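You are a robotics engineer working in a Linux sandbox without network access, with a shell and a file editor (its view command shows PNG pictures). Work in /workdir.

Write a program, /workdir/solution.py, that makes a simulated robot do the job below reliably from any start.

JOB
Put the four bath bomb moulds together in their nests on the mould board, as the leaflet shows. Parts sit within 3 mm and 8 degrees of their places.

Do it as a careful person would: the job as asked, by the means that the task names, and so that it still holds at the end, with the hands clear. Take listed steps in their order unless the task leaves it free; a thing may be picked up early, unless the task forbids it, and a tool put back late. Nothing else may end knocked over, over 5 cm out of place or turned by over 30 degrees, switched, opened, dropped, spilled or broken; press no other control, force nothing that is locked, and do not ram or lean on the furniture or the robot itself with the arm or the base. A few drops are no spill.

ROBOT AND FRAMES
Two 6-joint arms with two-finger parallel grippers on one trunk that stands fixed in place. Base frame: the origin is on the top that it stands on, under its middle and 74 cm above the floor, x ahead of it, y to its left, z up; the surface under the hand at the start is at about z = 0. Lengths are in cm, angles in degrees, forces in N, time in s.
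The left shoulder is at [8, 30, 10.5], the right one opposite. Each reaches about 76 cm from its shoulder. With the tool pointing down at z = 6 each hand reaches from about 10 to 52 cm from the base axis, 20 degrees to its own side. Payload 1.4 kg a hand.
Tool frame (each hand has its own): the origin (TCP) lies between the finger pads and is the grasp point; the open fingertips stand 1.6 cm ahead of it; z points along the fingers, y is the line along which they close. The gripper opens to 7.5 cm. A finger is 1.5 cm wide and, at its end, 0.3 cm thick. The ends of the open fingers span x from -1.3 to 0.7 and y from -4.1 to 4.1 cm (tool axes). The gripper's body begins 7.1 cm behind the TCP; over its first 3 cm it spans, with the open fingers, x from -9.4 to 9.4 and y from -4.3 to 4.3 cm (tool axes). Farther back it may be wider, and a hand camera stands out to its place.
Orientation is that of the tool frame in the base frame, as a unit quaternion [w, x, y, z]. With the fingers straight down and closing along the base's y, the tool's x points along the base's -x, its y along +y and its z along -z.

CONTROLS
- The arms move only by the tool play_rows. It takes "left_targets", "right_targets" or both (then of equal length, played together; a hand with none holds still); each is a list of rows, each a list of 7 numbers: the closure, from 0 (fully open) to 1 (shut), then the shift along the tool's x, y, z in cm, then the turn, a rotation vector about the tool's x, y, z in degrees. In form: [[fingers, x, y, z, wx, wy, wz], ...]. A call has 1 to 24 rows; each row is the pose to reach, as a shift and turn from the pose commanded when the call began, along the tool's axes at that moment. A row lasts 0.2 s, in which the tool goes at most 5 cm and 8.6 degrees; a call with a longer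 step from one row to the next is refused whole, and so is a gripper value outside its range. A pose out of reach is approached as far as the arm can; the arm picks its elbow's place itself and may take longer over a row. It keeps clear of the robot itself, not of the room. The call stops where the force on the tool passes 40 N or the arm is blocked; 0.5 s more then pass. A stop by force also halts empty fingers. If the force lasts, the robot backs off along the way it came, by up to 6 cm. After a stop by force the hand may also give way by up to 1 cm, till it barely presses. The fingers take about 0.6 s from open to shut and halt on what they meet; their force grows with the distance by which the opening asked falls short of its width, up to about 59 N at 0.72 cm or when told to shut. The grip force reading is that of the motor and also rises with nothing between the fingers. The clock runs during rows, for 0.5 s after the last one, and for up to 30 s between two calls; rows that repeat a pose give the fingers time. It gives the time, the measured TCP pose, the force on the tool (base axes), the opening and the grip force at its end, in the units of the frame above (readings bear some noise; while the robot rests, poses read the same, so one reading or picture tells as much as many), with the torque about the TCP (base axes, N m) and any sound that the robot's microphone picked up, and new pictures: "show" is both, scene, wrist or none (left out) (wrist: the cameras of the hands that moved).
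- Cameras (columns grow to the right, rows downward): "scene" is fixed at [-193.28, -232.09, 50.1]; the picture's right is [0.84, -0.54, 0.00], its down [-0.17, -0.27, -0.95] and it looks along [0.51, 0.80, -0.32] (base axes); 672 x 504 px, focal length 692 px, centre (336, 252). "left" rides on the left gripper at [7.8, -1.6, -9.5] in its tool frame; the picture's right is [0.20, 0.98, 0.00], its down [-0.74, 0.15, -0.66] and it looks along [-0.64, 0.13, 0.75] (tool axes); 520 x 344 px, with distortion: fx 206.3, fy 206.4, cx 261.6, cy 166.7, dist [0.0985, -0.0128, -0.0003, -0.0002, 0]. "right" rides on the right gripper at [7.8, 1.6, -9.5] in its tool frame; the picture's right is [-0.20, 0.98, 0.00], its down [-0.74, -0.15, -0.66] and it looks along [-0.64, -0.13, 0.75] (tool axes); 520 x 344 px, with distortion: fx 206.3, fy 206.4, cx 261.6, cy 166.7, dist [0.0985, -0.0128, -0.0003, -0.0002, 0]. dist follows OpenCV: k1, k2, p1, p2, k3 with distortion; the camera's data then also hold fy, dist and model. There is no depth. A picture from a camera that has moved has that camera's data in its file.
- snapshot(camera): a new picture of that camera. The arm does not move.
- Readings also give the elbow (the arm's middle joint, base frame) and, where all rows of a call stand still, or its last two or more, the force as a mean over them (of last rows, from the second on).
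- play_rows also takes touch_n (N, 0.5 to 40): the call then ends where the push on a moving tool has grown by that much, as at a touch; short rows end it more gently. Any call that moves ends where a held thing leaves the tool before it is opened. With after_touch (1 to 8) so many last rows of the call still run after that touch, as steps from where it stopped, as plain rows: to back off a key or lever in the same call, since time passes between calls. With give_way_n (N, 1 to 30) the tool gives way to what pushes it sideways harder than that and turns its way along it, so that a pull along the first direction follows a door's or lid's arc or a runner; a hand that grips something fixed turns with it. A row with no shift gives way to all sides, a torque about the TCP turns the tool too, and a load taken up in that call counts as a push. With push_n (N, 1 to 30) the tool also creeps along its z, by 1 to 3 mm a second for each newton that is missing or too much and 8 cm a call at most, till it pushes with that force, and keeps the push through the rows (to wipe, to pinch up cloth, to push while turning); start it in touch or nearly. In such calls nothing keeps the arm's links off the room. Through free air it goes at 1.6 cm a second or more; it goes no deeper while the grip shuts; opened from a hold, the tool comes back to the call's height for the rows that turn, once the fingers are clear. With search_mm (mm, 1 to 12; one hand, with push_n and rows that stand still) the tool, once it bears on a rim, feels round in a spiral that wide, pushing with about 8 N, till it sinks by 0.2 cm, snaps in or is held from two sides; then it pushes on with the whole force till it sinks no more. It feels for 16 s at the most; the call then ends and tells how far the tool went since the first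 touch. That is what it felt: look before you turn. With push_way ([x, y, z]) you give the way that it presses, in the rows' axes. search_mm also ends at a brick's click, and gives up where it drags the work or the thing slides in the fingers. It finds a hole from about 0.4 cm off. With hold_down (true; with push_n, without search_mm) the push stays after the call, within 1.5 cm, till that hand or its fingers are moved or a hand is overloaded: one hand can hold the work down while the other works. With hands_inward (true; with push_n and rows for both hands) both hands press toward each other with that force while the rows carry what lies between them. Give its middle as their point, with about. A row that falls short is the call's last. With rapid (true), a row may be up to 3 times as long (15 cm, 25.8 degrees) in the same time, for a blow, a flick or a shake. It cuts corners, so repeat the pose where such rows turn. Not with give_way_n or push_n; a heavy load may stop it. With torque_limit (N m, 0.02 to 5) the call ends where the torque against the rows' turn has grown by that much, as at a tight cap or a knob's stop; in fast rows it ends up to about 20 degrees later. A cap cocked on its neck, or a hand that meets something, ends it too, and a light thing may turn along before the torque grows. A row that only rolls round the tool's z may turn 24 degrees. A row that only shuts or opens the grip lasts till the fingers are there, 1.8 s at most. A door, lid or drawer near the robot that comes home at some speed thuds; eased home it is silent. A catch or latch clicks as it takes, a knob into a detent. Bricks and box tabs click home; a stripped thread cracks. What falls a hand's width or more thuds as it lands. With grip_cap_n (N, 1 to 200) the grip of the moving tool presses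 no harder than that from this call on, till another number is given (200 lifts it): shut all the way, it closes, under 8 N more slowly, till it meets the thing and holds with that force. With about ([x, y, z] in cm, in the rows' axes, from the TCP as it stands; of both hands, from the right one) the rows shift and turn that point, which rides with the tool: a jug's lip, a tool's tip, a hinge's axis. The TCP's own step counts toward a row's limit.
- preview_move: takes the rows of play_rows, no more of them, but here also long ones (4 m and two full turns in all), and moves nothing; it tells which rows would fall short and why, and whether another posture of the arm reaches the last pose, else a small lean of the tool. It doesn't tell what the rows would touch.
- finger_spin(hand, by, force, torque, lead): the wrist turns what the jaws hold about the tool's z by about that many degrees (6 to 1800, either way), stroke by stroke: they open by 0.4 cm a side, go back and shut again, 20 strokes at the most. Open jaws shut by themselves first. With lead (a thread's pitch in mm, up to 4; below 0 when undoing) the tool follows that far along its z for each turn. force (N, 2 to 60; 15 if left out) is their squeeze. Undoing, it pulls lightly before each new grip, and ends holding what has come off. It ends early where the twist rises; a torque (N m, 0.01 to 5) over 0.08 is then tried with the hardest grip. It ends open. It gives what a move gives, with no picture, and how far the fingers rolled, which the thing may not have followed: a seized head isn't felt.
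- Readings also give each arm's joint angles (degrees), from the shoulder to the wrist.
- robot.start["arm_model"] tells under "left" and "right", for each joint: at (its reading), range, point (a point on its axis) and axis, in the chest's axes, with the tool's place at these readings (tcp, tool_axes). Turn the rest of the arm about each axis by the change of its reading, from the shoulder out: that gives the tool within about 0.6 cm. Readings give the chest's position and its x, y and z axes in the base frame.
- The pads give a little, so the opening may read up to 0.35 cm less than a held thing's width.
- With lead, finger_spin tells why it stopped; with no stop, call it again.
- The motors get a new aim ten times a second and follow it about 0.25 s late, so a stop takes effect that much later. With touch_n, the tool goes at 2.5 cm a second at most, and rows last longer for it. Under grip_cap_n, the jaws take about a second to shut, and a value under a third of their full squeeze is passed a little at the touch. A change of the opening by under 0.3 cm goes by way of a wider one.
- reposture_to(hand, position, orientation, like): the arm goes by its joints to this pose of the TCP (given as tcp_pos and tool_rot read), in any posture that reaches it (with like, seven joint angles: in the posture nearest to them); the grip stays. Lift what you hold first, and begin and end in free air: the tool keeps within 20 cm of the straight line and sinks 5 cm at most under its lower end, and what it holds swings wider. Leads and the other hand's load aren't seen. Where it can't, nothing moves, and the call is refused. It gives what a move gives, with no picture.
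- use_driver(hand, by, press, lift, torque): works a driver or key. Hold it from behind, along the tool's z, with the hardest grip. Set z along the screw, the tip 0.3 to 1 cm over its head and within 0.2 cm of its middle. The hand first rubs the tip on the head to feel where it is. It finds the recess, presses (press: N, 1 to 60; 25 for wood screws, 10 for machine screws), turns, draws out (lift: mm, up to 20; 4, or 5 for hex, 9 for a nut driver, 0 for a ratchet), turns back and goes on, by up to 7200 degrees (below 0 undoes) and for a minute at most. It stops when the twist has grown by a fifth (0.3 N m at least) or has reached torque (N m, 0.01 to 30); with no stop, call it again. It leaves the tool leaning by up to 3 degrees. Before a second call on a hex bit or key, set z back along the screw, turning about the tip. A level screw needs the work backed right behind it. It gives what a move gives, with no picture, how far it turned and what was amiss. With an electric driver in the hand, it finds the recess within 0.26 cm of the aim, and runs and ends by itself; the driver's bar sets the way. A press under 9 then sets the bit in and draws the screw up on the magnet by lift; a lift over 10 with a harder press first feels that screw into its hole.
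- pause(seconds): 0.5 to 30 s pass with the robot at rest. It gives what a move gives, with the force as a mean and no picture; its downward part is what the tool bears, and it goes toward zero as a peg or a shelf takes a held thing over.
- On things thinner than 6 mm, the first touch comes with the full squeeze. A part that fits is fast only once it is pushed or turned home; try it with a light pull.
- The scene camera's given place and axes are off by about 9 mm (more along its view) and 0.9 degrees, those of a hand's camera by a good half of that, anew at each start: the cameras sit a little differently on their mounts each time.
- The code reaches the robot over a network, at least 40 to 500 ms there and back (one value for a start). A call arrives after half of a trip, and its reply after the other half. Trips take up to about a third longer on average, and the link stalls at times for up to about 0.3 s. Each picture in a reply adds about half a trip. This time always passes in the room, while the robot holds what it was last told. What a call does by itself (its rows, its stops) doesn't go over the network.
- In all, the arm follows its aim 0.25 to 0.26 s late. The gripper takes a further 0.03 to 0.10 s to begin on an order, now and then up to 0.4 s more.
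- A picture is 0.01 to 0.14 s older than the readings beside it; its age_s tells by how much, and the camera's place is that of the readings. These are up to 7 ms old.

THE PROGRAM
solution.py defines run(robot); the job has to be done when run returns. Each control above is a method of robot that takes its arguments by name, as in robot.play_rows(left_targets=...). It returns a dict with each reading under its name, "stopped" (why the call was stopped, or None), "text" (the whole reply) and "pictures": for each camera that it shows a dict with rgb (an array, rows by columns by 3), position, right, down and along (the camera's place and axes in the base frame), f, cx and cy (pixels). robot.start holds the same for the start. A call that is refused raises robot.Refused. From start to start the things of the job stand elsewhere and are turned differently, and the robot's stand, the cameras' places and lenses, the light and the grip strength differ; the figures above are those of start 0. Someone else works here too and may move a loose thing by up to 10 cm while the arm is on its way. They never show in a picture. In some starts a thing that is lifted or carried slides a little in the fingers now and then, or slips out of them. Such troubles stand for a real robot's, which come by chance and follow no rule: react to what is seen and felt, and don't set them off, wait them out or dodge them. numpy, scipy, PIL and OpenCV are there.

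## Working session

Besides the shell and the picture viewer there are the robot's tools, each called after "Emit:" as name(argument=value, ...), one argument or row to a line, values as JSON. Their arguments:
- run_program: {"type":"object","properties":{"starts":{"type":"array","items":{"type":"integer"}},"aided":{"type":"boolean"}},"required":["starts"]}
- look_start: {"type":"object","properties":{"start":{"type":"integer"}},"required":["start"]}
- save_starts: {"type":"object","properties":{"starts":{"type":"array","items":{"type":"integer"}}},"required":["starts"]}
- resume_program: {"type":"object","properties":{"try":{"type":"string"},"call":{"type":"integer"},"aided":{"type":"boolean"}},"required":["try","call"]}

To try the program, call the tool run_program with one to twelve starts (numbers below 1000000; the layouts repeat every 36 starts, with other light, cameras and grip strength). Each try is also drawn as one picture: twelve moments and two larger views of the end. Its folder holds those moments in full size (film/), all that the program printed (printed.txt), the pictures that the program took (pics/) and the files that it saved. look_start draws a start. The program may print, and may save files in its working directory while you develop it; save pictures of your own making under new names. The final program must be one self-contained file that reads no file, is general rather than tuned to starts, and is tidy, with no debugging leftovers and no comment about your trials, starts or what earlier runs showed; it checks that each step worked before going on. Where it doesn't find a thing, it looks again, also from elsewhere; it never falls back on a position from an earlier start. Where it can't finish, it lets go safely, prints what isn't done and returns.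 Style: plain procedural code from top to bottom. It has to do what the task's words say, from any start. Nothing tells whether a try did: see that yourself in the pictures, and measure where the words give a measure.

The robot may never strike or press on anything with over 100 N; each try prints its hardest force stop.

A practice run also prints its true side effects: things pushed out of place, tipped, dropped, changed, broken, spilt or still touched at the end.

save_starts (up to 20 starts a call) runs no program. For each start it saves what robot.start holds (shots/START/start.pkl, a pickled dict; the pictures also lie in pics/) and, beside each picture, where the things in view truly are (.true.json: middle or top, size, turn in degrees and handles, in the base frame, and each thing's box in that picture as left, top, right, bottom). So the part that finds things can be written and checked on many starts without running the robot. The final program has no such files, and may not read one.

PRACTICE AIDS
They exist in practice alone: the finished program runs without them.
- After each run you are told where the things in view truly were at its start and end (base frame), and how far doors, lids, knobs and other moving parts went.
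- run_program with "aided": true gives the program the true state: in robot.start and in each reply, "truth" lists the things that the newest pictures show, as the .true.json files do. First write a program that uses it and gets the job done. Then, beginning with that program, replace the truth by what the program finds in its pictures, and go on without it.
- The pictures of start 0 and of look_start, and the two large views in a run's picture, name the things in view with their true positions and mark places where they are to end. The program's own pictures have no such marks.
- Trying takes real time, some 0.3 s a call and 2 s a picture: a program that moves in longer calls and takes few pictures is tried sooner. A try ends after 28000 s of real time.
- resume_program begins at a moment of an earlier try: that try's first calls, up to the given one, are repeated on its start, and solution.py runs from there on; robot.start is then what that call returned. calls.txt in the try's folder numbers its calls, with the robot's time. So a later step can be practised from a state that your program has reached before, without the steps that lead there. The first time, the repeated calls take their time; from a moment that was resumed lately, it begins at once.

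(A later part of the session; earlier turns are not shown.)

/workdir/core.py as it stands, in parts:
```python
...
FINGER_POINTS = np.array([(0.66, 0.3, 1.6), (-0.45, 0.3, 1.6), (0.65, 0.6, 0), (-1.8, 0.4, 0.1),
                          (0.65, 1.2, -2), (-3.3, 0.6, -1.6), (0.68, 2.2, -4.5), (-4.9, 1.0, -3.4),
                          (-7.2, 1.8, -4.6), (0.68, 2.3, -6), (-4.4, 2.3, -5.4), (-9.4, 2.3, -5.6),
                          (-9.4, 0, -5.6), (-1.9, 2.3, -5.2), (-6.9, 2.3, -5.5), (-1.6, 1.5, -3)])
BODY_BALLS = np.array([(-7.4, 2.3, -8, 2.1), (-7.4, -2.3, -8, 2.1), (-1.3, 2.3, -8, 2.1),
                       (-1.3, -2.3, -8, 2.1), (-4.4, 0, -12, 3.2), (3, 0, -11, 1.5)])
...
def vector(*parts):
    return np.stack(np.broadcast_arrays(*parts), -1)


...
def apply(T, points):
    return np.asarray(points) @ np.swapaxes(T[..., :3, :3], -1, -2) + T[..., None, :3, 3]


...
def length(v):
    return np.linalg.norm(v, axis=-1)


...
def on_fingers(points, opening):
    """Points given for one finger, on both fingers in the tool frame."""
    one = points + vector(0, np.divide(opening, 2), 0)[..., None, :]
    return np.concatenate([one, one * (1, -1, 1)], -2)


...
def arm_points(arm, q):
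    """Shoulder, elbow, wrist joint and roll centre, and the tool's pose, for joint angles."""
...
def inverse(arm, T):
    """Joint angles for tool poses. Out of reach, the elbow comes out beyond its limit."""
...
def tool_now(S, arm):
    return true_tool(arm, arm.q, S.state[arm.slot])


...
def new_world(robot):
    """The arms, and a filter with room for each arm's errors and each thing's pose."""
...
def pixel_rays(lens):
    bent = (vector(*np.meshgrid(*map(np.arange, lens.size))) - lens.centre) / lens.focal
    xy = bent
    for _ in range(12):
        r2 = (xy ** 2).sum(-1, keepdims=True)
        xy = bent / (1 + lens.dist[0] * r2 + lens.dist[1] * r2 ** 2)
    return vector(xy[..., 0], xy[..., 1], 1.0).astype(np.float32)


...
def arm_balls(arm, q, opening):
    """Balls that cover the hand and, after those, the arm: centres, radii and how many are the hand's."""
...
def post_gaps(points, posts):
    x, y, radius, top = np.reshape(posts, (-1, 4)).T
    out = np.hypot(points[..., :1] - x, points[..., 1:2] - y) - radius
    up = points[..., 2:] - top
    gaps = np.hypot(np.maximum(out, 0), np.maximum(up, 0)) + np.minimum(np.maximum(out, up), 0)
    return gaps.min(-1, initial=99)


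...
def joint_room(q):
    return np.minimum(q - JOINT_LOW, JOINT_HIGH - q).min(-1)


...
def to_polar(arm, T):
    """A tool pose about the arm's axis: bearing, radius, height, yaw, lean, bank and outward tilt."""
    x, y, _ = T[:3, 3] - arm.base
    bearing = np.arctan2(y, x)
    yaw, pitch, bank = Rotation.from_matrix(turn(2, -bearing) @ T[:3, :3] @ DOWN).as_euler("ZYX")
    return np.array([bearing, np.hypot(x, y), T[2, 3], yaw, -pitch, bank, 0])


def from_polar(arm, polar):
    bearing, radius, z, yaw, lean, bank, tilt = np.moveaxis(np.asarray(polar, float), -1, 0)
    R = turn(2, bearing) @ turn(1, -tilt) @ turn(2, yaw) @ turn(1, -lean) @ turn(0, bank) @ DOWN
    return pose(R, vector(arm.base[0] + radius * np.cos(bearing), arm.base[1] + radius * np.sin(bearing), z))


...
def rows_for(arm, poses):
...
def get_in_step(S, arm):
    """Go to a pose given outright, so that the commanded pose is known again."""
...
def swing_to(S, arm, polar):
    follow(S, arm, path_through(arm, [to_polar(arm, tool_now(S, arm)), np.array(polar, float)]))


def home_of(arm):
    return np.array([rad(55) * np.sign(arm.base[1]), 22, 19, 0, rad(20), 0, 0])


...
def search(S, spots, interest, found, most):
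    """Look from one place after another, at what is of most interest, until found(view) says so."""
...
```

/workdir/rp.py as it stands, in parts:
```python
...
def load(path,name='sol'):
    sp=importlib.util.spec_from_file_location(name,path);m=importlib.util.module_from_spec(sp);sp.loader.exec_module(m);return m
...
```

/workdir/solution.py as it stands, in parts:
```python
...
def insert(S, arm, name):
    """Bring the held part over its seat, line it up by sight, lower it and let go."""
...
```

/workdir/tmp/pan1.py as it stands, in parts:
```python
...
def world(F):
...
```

```bash
cd /workdir; export OMP_NUM_THREADS=1 OPENBLAS_NUM_THREADS=1; cat > tmp/gmap.py <<'E'


import pickle
def run(robot):
    S = new_world(robot)
    for arm in S.arms.values():
        swing_to(S, arm, np.r_[to_polar(arm, tool_now(S, arm))[0], home_of(arm)[1:]])
        get_in_step(S, arm)
        swing_to(S, arm, home_of(arm))
    arm = S.arms['left']; other = S.arms['right']
    H = np.array((rad(-20), 24, 19, 0, 0, 0, 0))
    swing_to(S, arm, H)
    rng = np.random.default_rng(0); out = []
    for kind, n in (('own', 900), ('mast', 350), ('other', 200)):
        while sum(o[0] == kind for o in out) < n:
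            yaw, lean, bank, z = rng.uniform(-130, 130), rng.uniform(-55, 45), rng.uniform(-55, 55) * rng.choice([0.2, 1, 1]), rng.uniform(1.8, 6)
            c = {'own': arm.base[:2], 'mast': np.array([-0.9, 0]), 'other': other.base[:2]}[kind]
            a = rad(rng.uniform(-70, 70) if kind == 'own' else rng.uniform(-20, 100))
            d = np.linspace(19, 3, 21)
            p = c + d[:, None] * vector(np.cos(a), np.sin(a)) - arm.base[:2]
            b, r = np.arctan2(p[:, 1], p[:, 0]), length(p)
            P = vector(b, r, z, rad(yaw), rad(lean), rad(bank), 0)
            mid = P[0].copy(); mid[1] = max(mid[1], 24); mid[2] = 10; mid[0] = max(mid[0], rad(-50))
            P = np.vstack([(2 * H + mid) / 3, (H + 2 * mid) / 3, mid, P])
            T = from_polar(arm, P); q = inverse(arm, T)
            op = rng.choice([0, 5.5, 7.5])
            pts, radii, oh = arm_balls(arm, q, op)
            ok = (joint_room(q) > rad(1)) & ((pts[..., 2] - radii).min(1) > -0.3)
            cnt = len(ok) if ok.all() else ok.argmin()
            if cnt < 14: continue
            arm.closure = 1 - op / 7.5
            try:
                text = robot.preview_move(**rows_for(arm, T[:cnt]))['text']
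            except robot.Refused as e:
                continue
            short = re.search(r"fall short: row ([\d, ]+)", text)
            bad = np.isin(np.arange(1, cnt + 1), list(map(int, re.findall(r"\d+", short[1]))) if short else [])
            out.append((kind, op, P[:cnt], bad, text))
    pickle.dump(dict(out=out, arms={h: dict(vars(a), lens=None) for h, a in S.arms.items()}), open('gmap.pkl', 'wb'))
    print(len(out))
E
cat core.py tmp/gmap.py > solution.py; python3 -c "import solution"
```

```text
(no output)
```

Emit:
run_program(
  starts=[0],
  aided=true,
)

```text
start 0: the program ran to its end; ended at 447 s after 1457 calls; force stops 0; side effects: none; picture: runs/035_start0/film.png
truly, at the start (base frame, cm): mould board middle [33.4, -19.0, 0.9], turned -90.0 degrees; heart mould base middle [18.3, -6.9, 0.7], turned 63.0 degrees; heart mould sleeve middle [25.4, -59.1, 2.2], turned -20.0 degrees; heart mould plunger middle [37.8, -45.1, 3.1], turned -53.0 degrees; star mould base middle [12.2, -46.6, 0.7], turned -138.0 degrees; star mould sleeve middle [51.2, 14.7, 2.2], turned 46.0 degrees; round mould cup middle [35.4, 6.5, 2.6], turned 95.0 degrees; round mould plunger middle [29.4, -39.4, 3.1], turned -54.0 degrees; hexagon mould cup middle [50.8, -48.3, 2.2], turned 156.0 degrees; hexagon mould plunger middle [11.1, -2.5, 2.7], turned -82.0 degrees; blue hose plug middle [37.2, 31.5, 4.5], turned -90.0 degrees; red hose plug middle [37.2, 26.0, 4.5], turned -90.0 degrees; blue air hose middle [27.6, 35.5, 1.5]; blue hose plug middle [37.2, 39.5, 4.5], turned -90.0 degrees; red air hose middle [24.1, 35.0, 1.1]; mould leaflet middle [52.9, -19.0, 13.3], turned -90.0 degrees
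truly, at the end (base frame, cm): mould board middle [33.4, -19.0, 0.9], turned -90.0 degrees; heart mould base middle [18.3, -6.9, 0.7], turned 63.0 degrees; heart mould sleeve middle [25.4, -59.1, 2.2], turned -20.0 degrees; heart mould plunger middle [37.8, -45.1, 3.1], turned -53.0 degrees; star mould base middle [12.2, -46.6, 0.7], turned -138.0 degrees; star mould sleeve middle [51.2, 14.7, 2.2], turned 46.0 degrees; round mould cup middle [35.4, 6.5, 2.6], turned 95.0 degrees; round mould plunger middle [29.4, -39.4, 3.1], turned -54.0 degrees; hexagon mould cup middle [50.8, -48.3, 2.2], turned 156.0 degrees; hexagon mould plunger middle [11.1, -2.5, 2.7], turned -82.0 degrees; red hose plug middle [37.2, 26.0, 4.5], turned -90.0 degrees; blue hose plug middle [37.2, 31.5, 4.5], turned -90.0 degrees; blue air hose middle [27.6, 35.5, 1.5]; red air hose middle [24.1, 35.0, 1.1]; plunger pan middle [32.4, -42.5, 0.6], turned -90.0 degrees; blue hose plug middle [37.2, 39.5, 4.5], turned -90.0 degrees
1450
```

```bash
cd /workdir; export OMP_NUM_THREADS=1 OPENBLAS_NUM_THREADS=1; cp tmp/core_v30.py solution.py; cat > tmp/gfit.py <<'E'
import sys; sys.path.insert(0,'/workdir')
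import pickle,numpy as np, core as m, lay, re
from scipy.optimize import least_squares
np.set_printoptions(precision=2,suppress=True,linewidth=200)
D=pickle.load(open('/workdir/runs/035_start0/gmap.pkl','rb'))
S,_=lay.world(0); arm=S.arms['left']; arm.mount=D['arms']['left']['mount']
U=np.array([57.3,1,1,57.3,57.3,57.3,1])
def bounds(kind):
    """boundary poses (polar), opening; and good poses"""
    B,O,G,GO,W=[],[],[],[],[]
    for k,op,P,bad,text in D['out']:
        if k!=kind: continue
        if not bad.any(): G.append(P[-1]); GO.append(op); continue
        i=bad.argmax()
        if i<=3 or 'would meet' not in text: continue
        s=float(re.search(r'short by ([\d.]+) cm',text)[1])
        step=np.linalg.norm((m.from_polar(arm,P[i])-m.from_polar(arm,P[i-1]))[:3,3])
        B.append(P[i]+(P[i-1]-P[i])*np.clip(s/step,0,1.8)); O.append(op); W.append('other arm' in text)
    return np.array(B),np.array(O),np.array(G),np.array(GO),np.array(W)
if __name__=='__main__':
    B,O,G,GO,W=bounds('own'); print(len(B),len(G))
    b=B*U
    print('critical r by |yaw| rows and lean columns, |bank|<12')
    for y in range(0,140,20):
        print(y,[ '%4.1f'%np.median(b[s,1]) if (s:=(abs(b[:,3])>=y)&(abs(b[:,3])<y+20)&(abs(b[:,5])<12)&(b[:,4]>=l)&(b[:,4]<l+15)).any() else '  - ' for l in range(-55,45,15)])
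    print('|yaw| 60..120, |lean|<20, by signed bank')
    sb=b[:,5]*np.sign(b[:,3])
    print([ (l,'%4.1f'%np.median(b[s,1])) for l in range(-55,55,10) if (s:=(abs(abs(b[:,3])-90)<30)&(abs(b[:,4])<20)&(sb>=l)&(sb<l+10)).any()])
    k=np.argsort(b[:,1])[:25]; print(np.c_[b[k,:6],O[k]])
    g=G*U; k=np.argsort(g[:,1])[:15]; print(np.c_[g[k,:6],GO[k]])
E
python3 tmp/gfit.py
```

```text
793 0
critical r by |yaw| rows and lean columns, |bank|<12
0 ['  - ', '  - ', '13.4', '15.1', '17.3', '17.5', '15.7']
20 ['  - ', '  - ', '13.8', '13.0', '13.1', '12.6', '16.4']
40 ['  - ', '  - ', '12.3', '11.5', '12.6', '13.1', '14.1']
60 ['  - ', '  - ', '12.4', '12.6', '13.5', '13.8', '14.3']
80 ['  - ', '  - ', '13.9', '13.1', '13.5', '13.4', '  - ']
100 ['  - ', '  - ', '15.1', '14.7', '13.8', '12.7', '  - ']
120 ['  - ', '  - ', '15.7', '15.8', '14.4', '  - ', '  - ']
|yaw| 60..120, |lean|<20, by signed bank
[(-55, '17.2'), (-45, '15.3'), (-35, '16.2'), (-25, '14.7'), (-15, '14.4'), (-5, '13.5'), (5, '12.4'), (15, '11.6')]
[[ 22.79   7.3    5.68   0.95   3.68  47.38   7.5 ]
 [  5.07   7.9    4.25  20.28   6.87  37.92   0.  ]
 [  3.35   7.9    5.29  16.01   4.73   7.89   5.5 ]
 [ 22.89   8.1    2.05   8.68   8.78  33.38   0.  ]
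 [-47.66   8.2    3.19  31.4   -8.01   5.31   0.  ]
 [-51.47   8.3    3.66  42.29  -8.85   9.37   0.  ]
 [-34.     8.4    4.74  39.35 -11.29  -6.39   5.5 ]
 [  8.17   8.5    4.7   -7.55  13.67 -49.42   7.5 ]
 [ 27.2    8.8    4.34  16.34  -1.3   20.03   7.5 ]
 [ -2.08   8.9    2.97  27.27  -9.93  -1.27   0.  ]
 [ 19.95   8.9    6.    38.6   -8.74  -8.5    5.5 ]
 [-13.52   9.1    2.91  49.74 -14.   -13.5    5.5 ]
 [-48.99   9.2    5.84  18.77   2.19  11.28   7.5 ]
 [-48.47   9.2    3.33  27.78   9.45  15.34   5.5 ]
 [-53.14   9.2    3.95  21.04   5.81  30.22   5.5 ]
 [-37.77   9.2    2.71  31.2    3.07  -1.95   5.5 ]
 [-52.12   9.3    2.26  35.76   2.35   2.08   5.5 ]
 [ 21.77   9.3    4.62  20.1   14.34  10.54   7.5 ]
 [ 44.58   9.3    3.59 -44.56  -0.89 -20.5    7.5 ]
 [ -9.51   9.3    3.8   42.68  -1.43  10.31   0.  ]
 [  9.87   9.4    3.45  47.07  -2.25  15.37   0.  ]
 [ 31.6    9.5    2.3    5.27  14.36  45.6    0.  ]
 [-45.33   9.5    4.61  29.88  12.71  15.55   5.5 ]
 [ 23.07   9.6    3.16  38.98   3.18   5.62   7.5 ]
 [  2.73   9.6    5.11  47.65 -12.3   -8.07   5.5 ]]Traceback (most recent call last):
  File "/workdir/tmp/gfit.py", line 30, in <module>
    g=G*U; k=np.argsort(g[:,1])[:15]; print(np.c_[g[k,:6],GO[k]])
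      ~^~
ValueError: operands could not be broadcast together with shapes (0,) (7,) 
```

```bash
cd /workdir; export OMP_NUM_THREADS=1 OPENBLAS_NUM_THREADS=1; cat > tmp/g3.py <<'E'
from gfit import *
import pickle
def seg(p,a,b):
    a,b=a[...,None,:],b[...,None,:]
    d=b-a; t=np.clip(((p-a)*d).sum(-1)/(d*d).sum(-1),0,1)
    return m.length(p-a-t[...,None]*d)
def hand(arm,q,op,x):
    (sh,el,wr,ce),T=m.arm_points(arm,q)
    s=np.sign(arm.base[1])
    balls=x[:32].reshape(8,4)
    f=m.on_fingers(m.FINGER_POINTS[[0,1,4,5,6,7,8,11]],op)
    pts=np.concatenate([m.apply(T,balls[:,:3]*(1,s,1)),m.apply(T,f),ce[...,None,:],wr[...,None,:]],-2)
    return pts,np.r_[balls[:,3],np.full(16,x[32]),x[33],x[33]],(sh,el,wr,ce)
def own(arm,q,op,x):
    pts,r,(sh,el,wr,ce)=hand(arm,q,op,x)
    lat=m.vector(-np.sin(q[...,0]),np.cos(q[...,0]),0); out=m.vector(np.cos(q[...,0]),np.sin(q[...,0]),0)
    y=x[34:]
    g1=m.post_gaps(pts,[(*arm.base[:2],y[0],y[1])])-y[2]
    c=sh+y[3]*out+(0,0,y[4])
    g2=seg(pts,c-y[5]*lat,c+y[6]*lat)-y[7]
    g3=seg(pts,sh,el)-y[8]
    g3[...,-2:]=99
    return (np.min([g1,g2,g3],0)-r).min(-1)
def mast(arm,q,op,x):
    pts,r,_=hand(arm,q,op,x); y=x[43:]
    return (np.minimum(m.post_gaps(pts,[(y[0],0,y[1],y[2])])-y[3],m.post_gaps(pts,[(y[4],0,y[5],99)]))-r).min(-1)
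x0=np.r_[m.BODY_BALLS.ravel(),*arm.mount[:3,3],2.0,5,0,-10,1.5,0.5,3.3, 4,7,1,0,0,2,2,4.5,4, -0.9,4,4,1,-0.5,3.5]
if __name__=='__main__':
    B,O,G,GO,W=bounds('own'); q=m.inverse(arm,m.from_polar(arm,B))
    B2,O2,G2,GO2,W2=bounds('mast'); q2=m.inverse(arm,m.from_polar(arm,B2))
    print(len(B),len(B2),len(G2))
    f=lambda x: np.r_[own(arm,q,O,x),mast(arm,q2,O2,x),0.1*(x-x0)]
    best=None; rng=np.random.default_rng(0)
    for k in range(6):
        r=least_squares(f,(x0 if best is None else best.x)+rng.normal(0,.5*(k>0),len(x0)),loss='soft_l1',f_scale=.3,max_nfev=60)
        if best is None or r.cost<best.cost: best=r
        print(r.cost)
    x=best.x; print(x[:32].reshape(8,4),x[32:34],x[34:43],x[43:])
    print('own',np.percentile(own(arm,q,O,x),[1,5,25,50,75,95,99]),'mast',np.percentile(mast(arm,q2,O2,x),[1,5,25,50,75,95,99]))
    pickle.dump(x,open('/workdir/tmp/guard.pkl','wb'))
E
time python3 tmp/g3.py
```

```text
793 216 0
106.57887488398808
97.85332367806824
97.13163131642364
97.10563802947719
63.78717103369846
57.24386208270965
[[ -5.52   2.3   -3.34   1.36]
 [ -7.48  -4.68  -6.3    2.5 ]
 [ -0.81   5.16  -6.62   2.  ]
 [ -0.01  -4.64  -1.14   1.62]
 [ -6.12   0.2  -16.41   4.23]
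 [  4.89  -1.03 -12.11   1.43]
 [  8.48  -1.91 -11.12   1.81]
 [  5.61  -2.45  -7.87   0.77]] [0.92 2.96] [ 3.69  7.    0.69  8.11 -4.12  4.76  9.75 -0.18  4.44] [-0.37 -9.46  2.14 14.33 -1.85  2.03]
own [-1.03 -0.6  -0.21 -0.02  0.22  0.78  1.35] mast [-1.41 -0.89 -0.32  0.01  0.27  0.85  1.63]
real	1m53.979s
user	1m52.119s
sys	0m0.135s
```

```bash
cd /workdir; export OMP_NUM_THREADS=1 OPENBLAS_NUM_THREADS=1; cat > tmp/g4.py <<'E'
from gfit import *
from g3 import seg
B,O,G,GO,W=bounds('own'); q=m.inverse(arm,m.from_polar(arm,B))
pts,r,oh=m.arm_balls(arm,q,O); (sh,el,wr,ce),T=m.arm_points(arm,q)
print(oh,len(r))
def parts(x):
    P=pts[:,:oh+3].copy(); R=r[:oh+3].copy()
    P[:,oh-1]=m.apply(T,[x[:3]])[:,0]; R[oh-1]=x[3]; R[:32]+=x[4]; R[32:36]+=x[5]; R[36]+=x[6]; R[37]+=x[7]; R[oh:]+=x[8]
    g1=m.post_gaps(P,[(*arm.base[:2],0,x[9])])-x[10]
    g2=m.length(P-sh[:,None])-x[11]
    g3=seg(P,sh,el)-x[12]
    return np.array([g1,g2,g3])-R
x0=np.r_[arm.mount[:3,3],2.5,0,0,0,0,0,6,5,6,4]
best=None; rng=np.random.default_rng(0)
for k in range(25):
    f=least_squares(lambda x:np.r_[parts(x).min((0,2)),.1*(x-x0)],x0+rng.normal(0,1.,len(x0)),loss='soft_l1',f_scale=.3,max_nfev=40)
    if best is None or f.cost<best.cost: best=f
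x=best.x; print(best.cost,x,np.percentile(parts(x).min((0,2)),[1,5,25,50,75,95,99]))
g=parts(x); import collections
print(sorted(collections.Counter((int(a),int(b)) for a,b in zip(g.min(2).argmin(0),g.min(0).argmin(1))).items()))
e=g.min((0,2)); k=np.argsort(-abs(e))[:20]; print(np.c_[(B*U)[k,:6],O[k],e[k],g.min(2).argmin(0)[k],g.min(0).argmin(1)[k]])
E
time python3 tmp/g4.py; python3 - <<'E'
import pickle,numpy as np
o=pickle.load(open('/workdir/tmp/mv.pkl','rb'))
print(len(o))
for a in o:
    if a[5]==np.inf and a[3]>8.5: print(a[0],a[1],a[2],'r %.1f rm %.1f'%a[3:5])
r=np.array([a[3] for a in o]); print([(k,round(100*np.mean(r<k),1)) for k in (6,7,8,9,10,11,12)]); r=np.array([a[4] for a in o]); print([(k,round(100*np.mean(r<k),1)) for k in (7,8,9,10,11,12)])
E
```

```text
39 47
5.583474731052348 [  8.    -2.07 -10.42   2.25   0.13   1.01  -0.    -0.29   1.13 -94.55  94.57   3.34   3.36] [-0.01  0.    0.    0.    0.    0.    0.  ]
[((0, 0), 1), ((0, 39), 782), ((2, 34), 1), ((2, 37), 1), ((2, 38), 4), ((2, 39), 4)]
[[  -6.45   12.4     5.38  -13.29  -11.2    -5.94    7.5    -0.07    2.     38.  ]
 [  36.75   13.      4.53  -32.43   34.74   -7.42    0.     -0.07    2.     38.  ]
 [   7.57   17.6     4.26  100.92  -32.42  -41.3     0.     -0.05    2.     39.  ]
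 [ -21.36   13.5     5.51   39.66   42.72  -10.38    5.5    -0.04    2.     34.  ]
 [  43.99   16.6     3.43 -105.83  -30.79   33.44    7.5    -0.02    2.     39.  ]
 [  29.3    12.4     3.4    31.21   31.66   -3.2     7.5    -0.02    2.     37.  ]
 [  58.31   18.      4.36  -77.21    9.64   51.1     0.     -0.02    2.     39.  ]
 [ -47.18   11.4     2.     53.25    1.9    -8.85    7.5    -0.01    0.      0.  ]
 [  -7.5    17.2     4.08   83.15    1.56  -46.85    0.     -0.01    2.     39.  ]
 [ -29.23   15.7     3.69  -34.65   29.19    0.54    0.     -0.01    2.     38.  ]
 [  20.06   11.4     5.39   48.25  -14.42  -29.81    5.5    -0.      2.     38.  ]
 [ -21.1    12.4     5.11  -37.73    5.17   -3.02    0.      0.      0.     39.  ]
 [  23.07    9.6     3.16   38.98    3.18    5.62    7.5     0.      0.     39.  ]
 [  -0.73    9.9     3.62  -43.24   -1.39   -8.18    5.5     0.      0.     39.  ]
 [  32.16   12.7     2.41  -82.6    22.8    -5.25    0.      0.      0.     39.  ]
 [ -14.01   12.2     4.74  100.64   -5.98    9.44    0.      0.      0.     39.  ]
 [ -63.49   14.3     5.35   88.58   21.76   10.85    5.5     0.      0.     39.  ]
 [ -64.27   15.4     3.18  -69.24   17.14   -0.16    0.      0.      0.     39.  ]
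 [ -60.99   11.2     4.95   57.28   -0.07    6.66    5.5     0.      0.     39.  ]
 [  47.17   14.6     5.42   75.44   33.65   -8.14    0.      0.      0.     39.  ]]
1260
10 star plunger [63.2 -1.9] r 63.7 rm 64.1
10 star plunger [59.9 -8.6] r 58.0 rm 61.4
29 star sleeve [56.2 -7.7] r 55.0 rm 57.6
29 star sleeve [64.3 -0.6] r 65.3 rm 65.2
29 star sleeve [63.1 -3.9] r 62.8 rm 64.1
34 hexagon cup [ 42.3 -84.9] r 65.8 rm 95.3
[(6, np.float64(0.6)), (7, np.float64(1.3)), (8, np.float64(2.1)), (9, np.float64(2.6)), (10, np.float64(3.3)), (11, np.float64(4.0)), (12, np.float64(5.1))]
[(7, np.float64(0.1)), (8, np.float64(0.4)), (9, np.float64(1.0)), (10, np.float64(1.6)), (11, np.float64(2.4)), (12, np.float64(3.0))]
real	0m49.424s
user	0m49.158s
sys	0m0.092s
```

```bash
cd /workdir; export OMP_NUM_THREADS=1 OPENBLAS_NUM_THREADS=1; python3 - <<'E'
s=open('tmp/g4.py').read()
s=s.replace("x0+rng.normal(0,1.,len(x0)),loss","np.clip(x0+rng.normal(0,1.,len(x0)),x0-2.9,x0+2.9),bounds=(x0-3,x0+3),loss").replace('range(25)','range(12)').replace('k=np.argsort(-abs(e))[:20]','k=np.argsort(-abs(e))[:12]')
open('tmp/g4.py','w').write(s)
E
time python3 tmp/g4.py
```

```text
39 47
118.90086041850634 [  8.12  -1.86 -11.24   1.8    0.47   1.96   0.    -0.61  -0.28   3.02   6.35   4.85   4.77] [-2.19 -1.67 -0.39 -0.    0.42  2.13  3.04]
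[((0, 32), 1), ((0, 38), 12), ((1, 6), 10), ((1, 9), 22), ((1, 10), 7), ((1, 13), 10), ((1, 14), 4), ((1, 22), 17), ((1, 25), 18), ((1, 26), 8), ((1, 27), 1), ((1, 29), 6), ((1, 30), 7), ((1, 32), 29), ((1, 33), 32), ((1, 34), 238), ((1, 35), 154), ((1, 37), 3), ((1, 38), 75), ((1, 39), 8), ((2, 25), 1), ((2, 34), 1), ((2, 35), 2), ((2, 38), 127)]
[[ 60.7   17.4    1.88 106.75  -2.76   0.51   5.5    3.85   1.    32.  ]
 [-67.76  15.4    2.76 -56.8   -5.21  -1.18   0.     3.79   2.    38.  ]
 [ 63.41  16.3    2.13 103.76   4.     4.35   0.     3.6    1.    32.  ]
 [ 28.82  18.5    4.59 -23.07  41.95 -27.33   5.5    3.37   1.    38.  ]
 [-26.19  14.9    4.39   3.27  20.84  45.68   5.5    3.32   1.    38.  ]
 [-63.49  14.3    5.35  88.58  21.76  10.85   5.5    3.08   1.    13.  ]
 [ 64.23  13.1    2.96  27.49   5.57  21.7    5.5    3.08   1.    34.  ]
 [ 65.68  16.4    2.16  91.24 -11.97  -3.51   7.5    3.05   1.    34.  ]
 [ 67.62  14.9    1.97  41.22  -1.85  -9.15   5.5    3.03   2.    38.  ]
 [ 63.33  14.2    4.65  55.29  -7.31   8.06   7.5    3.02   1.     6.  ]
 [ 33.62  17.8    2.29 111.58  -9.1   -4.67   7.5    2.98   1.    32.  ]
 [-67.14  18.9    2.63 -58.45  28.26  18.64   0.     2.94   1.    35.  ]]
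real	0m27.980s
user	0m27.859s
sys	0m0.104s
```

```bash
cd /workdir; export OMP_NUM_THREADS=1 OPENBLAS_NUM_THREADS=1; cat > tmp/g4.py <<'E'
from gfit import *
from g3 import seg
import collections
def box(P,c,h):
    d=abs(P-c)-h
    return m.length(np.maximum(d,0))+np.minimum(d.max(-1),0)
def handpts(arm,q,O,x):
    (sh,el,wr,ce),T=m.arm_points(arm,q); s=np.sign(arm.base[1])
    b=np.array([[x[0],x[1]*s,x[2],x[3]],[x[4],x[5],x[6],x[7]],[x[4],-x[5],x[6],x[7]],[x[8],x[9],x[10],x[11]],[x[8],-x[9],x[10],x[11]],[-4.4,0,-12,x[12]],[x[13],0,x[14],x[15]]])
    P=np.concatenate([m.apply(T,m.on_fingers(m.FINGER_POINTS,O)),m.apply(T,b[:,:3]),ce[...,None,:]],-2)
    return P,np.r_[np.full(32,x[16]),b[:,3],x[17]],sh,el
def own(arm,q,O,x):
    P,R,sh,el=handpts(arm,q,O,x); y=x[18:]
    lat=m.vector(-np.sin(q[...,0]),np.cos(q[...,0]),0)
    g1=m.post_gaps(P,[(*arm.base[:2],y[0],y[1])])-y[2]
    c=sh+(0,0,y[3])
    g2=seg(P,c-y[4]*lat,c+y[5]*lat)-y[6]
    g3=seg(P,sh-y[11]*lat,el-y[11]*lat); g3=np.minimum(g3,seg(P,sh+y[11]*lat,el+y[11]*lat))-y[7]
    g4=box(P,(*arm.base[:2],0),y[8:11])
    return np.array([g1,g2,g3,g4])-R
def mast(arm,q,O,x):
    P,R,sh,el=handpts(arm,q,O,x); y=x[30:]
    return np.array([m.post_gaps(P,[(y[0],0,y[1],y[2])])-y[3],m.post_gaps(P,[(y[4],0,y[5],99)]),m.post_gaps(P,[(y[4],0,y[6],y[7])])])-R
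x0=np.r_[arm.mount[:3,3],2.5, -7.4,2.3,-8,2.1, -1.3,2.3,-8,2.1, 3.2, 3,-11,1.5, .5,3.3,  3,5,1.5, 0,2,2,4,4, 4,10,1.5,1,  -.9,4,4,1,-.5,3,4,8]
if __name__=='__main__':
    B,O,G,GO,W=bounds('own'); q=m.inverse(arm,m.from_polar(arm,B))
    B2,O2,G2,GO2,W2=bounds('mast'); q2=m.inverse(arm,m.from_polar(arm,B2))
    best=None; rng=np.random.default_rng(0)
    for k in range(10):
        f=least_squares(lambda x:np.r_[own(arm,q,O,x).min((0,2)),mast(arm,q2,O2,x).min((0,2)),.1*(x-x0)],np.clip((x0 if best is None else best.x)+rng.normal(0,.7,len(x0)),x0-2.9,x0+2.9),bounds=(x0-3,x0+3),loss='soft_l1',f_scale=.3,max_nfev=25)
        if best is None or f.cost<best.cost: best=f
    x=best.x; print(best.cost,x[:18],x[18:30],x[30:],sep='\n'); pickle.dump(x,open('/workdir/tmp/guard.pkl','wb'))
    for g,b,o in ((own(arm,q,O,x),B,O),(mast(arm,q2,O2,x),B2,O2)):
        e=g.min((0,2)); print(np.percentile(e,[1,5,25,50,75,95,99]))
        print(sorted(collections.Counter((int(a),int(b)*(b>31)) for a,b in zip(g.min(2).argmin(0),g.min(0).argmin(1))).items()))
        k=np.argsort(-abs(e))[:6]; print(np.c_[(b*U)[k,:6],o[k],e[k],g.min(2).argmin(0)[k],g.min(0).argmin(1)[k]])
E
time python3 tmp/g4.py | sed 's/np.int64//g'
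```

```text
46.68912087424658
[  8.55  -2.03 -11.01   3.35  -7.25   4.54  -6.07   4.    -0.92   4.37  -5.28   4.24   5.48   5.94 -12.13   1.78   1.96   3.3 ]
[ 2.04  5.    0.54 -0.88  0.62 -0.03  2.91  2.71  2.36  9.09  4.5   0.13]
[-1.32  6.9   4.65 -2.   -0.65  0.    2.35  8.24]
[-0.75 -0.54 -0.2   0.02  0.2   0.56  1.26]
[((0, (32)), 1), ((1, (0)), 29), ((1, (32)), 48), ((1, (33)), 22), ((1, (34)), 41), ((1, (35)), 174), ((1, (36)), 128), ((1, (37)), 5), ((1, (38)), 15), ((2, (0)), 3), ((2, (32)), 135), ((2, (33)), 5), ((2, (34)), 1), ((2, (35)), 18), ((2, (36)), 4), ((2, (37)), 7), ((2, (38)), 1), ((3, (0)), 58), ((3, (32)), 23), ((3, (33)), 7), ((3, (34)), 10), ((3, (35)), 35), ((3, (36)), 23)]
[[ 65.79  14.5    5.35  58.84  -1.29  -2.14   0.     2.16   3.    35.  ]
 [ 61.01  14.     3.85  68.56  29.46  17.58   0.     1.74   1.    35.  ]
 [-67.23  14.4    2.94 -45.23  -9.3   -6.42   0.     1.7    3.    36.  ]
 [-46.23  12.4    3.72 -38.54  -4.19 -14.72   0.     1.69   2.    32.  ]
 [-58.64  13.9    4.15 -41.31   9.29  -6.87   0.     1.64   2.    32.  ]
 [ 61.72  14.1    4.14 -93.38  19.71  -9.63   0.     1.6    3.    36.  ]]
[-1.36 -0.7  -0.21 -0.05  0.22  1.01  2.1 ]
[((0, (0)), 43), ((0, (32)), 1), ((0, (33)), 1), ((0, (34)), 2), ((0, (35)), 1), ((0, (36)), 14), ((1, (0)), 4), ((1, (32)), 15), ((1, (33)), 4), ((1, (34)), 6), ((1, (38)), 1), ((2, (0)), 13), ((2, (32)), 15), ((2, (33)), 12), ((2, (34)), 43), ((2, (35)), 3), ((2, (36)), 37), ((2, (38)), 1)]
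[[-122.95   14.82    5.78  -71.51   26.5   -20.1     0.      4.47    0.     35.  ]
 [ -95.03   29.97    3.51   94.09  -14.45  -44.73    5.5    -3.37    0.      0.  ]
 [ -86.22   24.89    3.61   62.69   23.83  -44.83    0.      2.31    0.     16.  ]
 [ -83.87   29.58    1.84   23.3    -0.04  -45.1     0.      2.16    0.     16.  ]
 [ -83.13   27.24    5.28   26.52   16.58  -14.99    0.      1.75    2.     36.  ]
 [ -96.03   27.54    4.23  109.91   -6.9   -40.      0.     -1.72    0.      0.  ]]
real	2m23.967s
user	2m23.774s
sys	0m0.106s
```

```bash
cd /workdir; export OMP_NUM_THREADS=1 OPENBLAS_NUM_THREADS=1; cat > tmp/g5.py <<'E'
from gfit import *
def gg(arm,q,op,x):
    (sh,el,_,_),T=m.arm_points(arm,q)
    b=np.array([[*(arm.mount[:3,3]+(x[0],0,x[1])),x[2]],[x[3],x[4],x[5],x[6]],[x[3],-x[4],x[5],x[6]],[x[7],x[4],x[5],x[6]],[x[7],-x[4],x[5],x[6]],[-4.4,0,-12,x[8]]])
    P=np.concatenate([m.apply(T,m.on_fingers(m.FINGER_POINTS[:8],op)),m.apply(T,b[:,:3])],-2); R=np.r_[np.full(16,2.),b[:,3]]
    posts=[(x[9],0,x[10],x[11]),(x[9],0,x[12],x[13]),(x[9],0,x[14],99)]+[(a.base[0],a.base[1]+d*x[15],x[16],x[17]) for a in S.arms.values() for d in (-1,-.5,0,.5,1)]
    posts+=[(*S.arms['right'].base[:2],x[20],x[21])]
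    way,off=((el-sh)/m.UPPER_ARM)[...,None,:],P-sh[...,None,:]
    along=np.clip((off*way).sum(-1,keepdims=True),x[18],99)
    return (np.minimum(m.post_gaps(P,posts),m.length(off-along*way)-x[19])-R).min(-1)
x0=np.array([.7,-1.5,3.35,-7.25,4.5,-5.7,4.1,-.9,5.4,-.9,4.9,2.65,2.35,8.2,0.5,6.7,2.4,4.5,-.9,2.8,4,14])
if __name__=='__main__':
    sets=[]
    for kind in ('own','mast','other'):
        B,O,G,GO,W=bounds(kind); sets.append((m.inverse(arm,m.from_polar(arm,B)),O)); print(kind,len(B),W.sum())
    f=least_squares(lambda x:np.r_[np.concatenate([gg(arm,*s,x) for s in sets]),.15*(x-x0)],x0,bounds=(x0-3,x0+3),loss='soft_l1',f_scale=.3,max_nfev=50)
    print(f.cost,f.x)
    for s in sets: print(np.percentile(gg(arm,*s,f.x),[1,5,25,50,75,95,99]))
    pickle.dump(f.x,open('/workdir/tmp/guard5.pkl','wb'))
E
time python3 tmp/g5.py
```

```text
own 793 0
mast 216 0
other 175 65
75.15006675390008 [ 0.56 -1.74  3.45 -7.36  4.62 -5.82  3.89 -0.82  5.16 -0.43  4.36  3.3   2.14  8.26 -0.29  7.1   2.7   5.07 -0.28  2.95  3.91 11.  ]
[-0.87 -0.54 -0.23 -0.01  0.18  0.61  1.58]
[-1.58 -0.58 -0.26 -0.02  0.27  1.07  2.  ]
[-1.7  -1.05 -0.27  0.08  0.59  2.03  2.74]
real	0m8.976s
user	0m8.596s
sys	0m0.180s
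```

```bash
cd /workdir; export OMP_NUM_THREADS=1 OPENBLAS_NUM_THREADS=1; cat > tmp/st.py <<'E'
import glob,re,collections,numpy as np
rows=[]
for f in sorted(glob.glob('/workdir/runs/0[123]*/log.txt')):
    if int(f.split('/')[-2][:3])<15: continue
    L=open(f).read().split('\n')
    for i,l in enumerate(L):
        g=re.match(r'\[(\d+)\] PLAN (\w+) (\w+) (\w+) cost ([\d.]+).*polar \[(.*?)\] theta (\d+)',l)
        if not g: continue
        out=None;errs=[]
        for k in L[i+1:i+14]:
            if 'PLAN' in k: out='replan';break
            if ' load ' in k: out='ok';break
            if 'TROUBLE' in k: out=k.split('TROUBLE')[1][:50]+k[-25:];break
            if 'MOVED' in k: errs.append('moved')
        p=np.array(g[6].split(),float)
        rows.append((f.split('/')[-2],g[1],g[2],g[3],float(g[5]),p,int(g[7]),out,errs))
print(len(rows))
for lo,hi in ((-50,-15),(-15,18),(18,25),(25,31),(31,38),(38,50)):
    for kind in ('base','other'):
        s=[r for r in rows if lo<=r[5][4]<hi and (r[3]=='base')==(kind=='base') and r[6]<45]
        print(lo,hi,kind,len(s),sum(r[7]=='ok' for r in s),sum(r[7]=='replan' for r in s))
for r in rows:
    if r[7] not in('ok','replan') and r[6]<45 and int(r[0][:3])>=24: print(r[0],r[1],r[2],r[3],r[4],r[5].round(0),r[7],r[8])
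E
python3 tmp/st.py | cut -c1-220
```

```text
1083
-50 -15 base 11 11 0
-50 -15 other 3 3 0
-15 18 base 86 76 4
-15 18 other 578 553 15
18 25 base 109 99 5
18 25 other 148 140 5
25 31 base 6 6 0
25 31 other 39 36 2
31 38 base 6 3 0
31 38 other 24 24 0
38 50 base 3 2 0
38 50 other 14 14 0
026_start69 147 heart sleeve 0.5 [-57.  23.   4.  37.  14.  -0.]  Lost('heart sleeve') 4 ['assemble', 'advance', 'pnce', 'pick', 'see_part'] []
026_start70 82 heart base 0.96 [-37.  13.   2.  71.  14.  -0.] None []
027_start73 19 star sleeve 0.62 [ 60.  46.   4. -13.  28.   0.] None []
028_start74 96 heart base 2.63 [81. 50.  2. 47. 35. -0.]  Trouble("the right arm would come too near the rodvance', 'pick', 'creep'] []
028_start94 351 heart plunger 4.12 [-19.  49.   6. -32.  14.  -0.]  Lost('heart plunger') 4 ['assemble', 'advance', 'nce', 'pick', 'see_part'] []
028_start99 119 star sleeve 0.49 [-80.  16.   4.  63.  21.  -0.]  Trouble("the left arm would come too near the robdvance', 'pick', 'creep'] []
031_start134 144 heart sleeve 2.06 [-59.  14.   4. -78.  21.   0.]  Trouble("the right arm would come too near the rodvance', 'pick', 'creep'] []
031_start140 224 round cup 3.2 [ -3.   9.   4.  48. -10.  -0.]  Trouble("the left arm would come too near the robdvance', 'pick', 'creep'] []
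032_start187 85 heart base 1.63 [ 36.  13.   3.  72. -10.  -0.] None ['moved']
032_start188 384 heart plunger 1.38 [22. 12.  6. 59.  7. -0.]  Trouble("the right arm would come too near the rodvance', 'pick', 'creep'] []
032_start190 248 round plunger 0.03 [-48.  40.   7. -12.  14.  -0.]  Lost('round plunger') 3 ['assemble', 'advance', 'mble', 'advance', 'pick'] ['moved']
033_start193 102 heart base 5.3 [13. 10.  2. 46.  0.  0.]  Lost('heart base') 4 ['assemble', 'advance', 'picnce', 'pick', 'see_part'] ['moved']
033_start196 65 heart base 2.17 [82. 31.  2. 95. 21.  0.]  Lost('heart base') 3 ['assemble', 'advance', 'picmble', 'advance', 'pick'] ['moved']
033_start196 82 heart base 4.54 [-91.  25.   3. -70.  42.  -0.]  Lost('heart base') 3 ['assemble', 'advance', 'picmble', 'advance', 'pick'] ['moved']
033_start199 55 star base 1.47 [-81.  51.   3. -50.  35.   0.]  Lost('star base') 4 ['assemble', 'advance', 'picknce', 'pick', 'see_part'] []
033_start199 69 star base 2.84 [ 49.  10.   2. -36.   7.  -0.]  Trouble("the right arm would come too near the rodvance', 'pick', 'creep'] []
```

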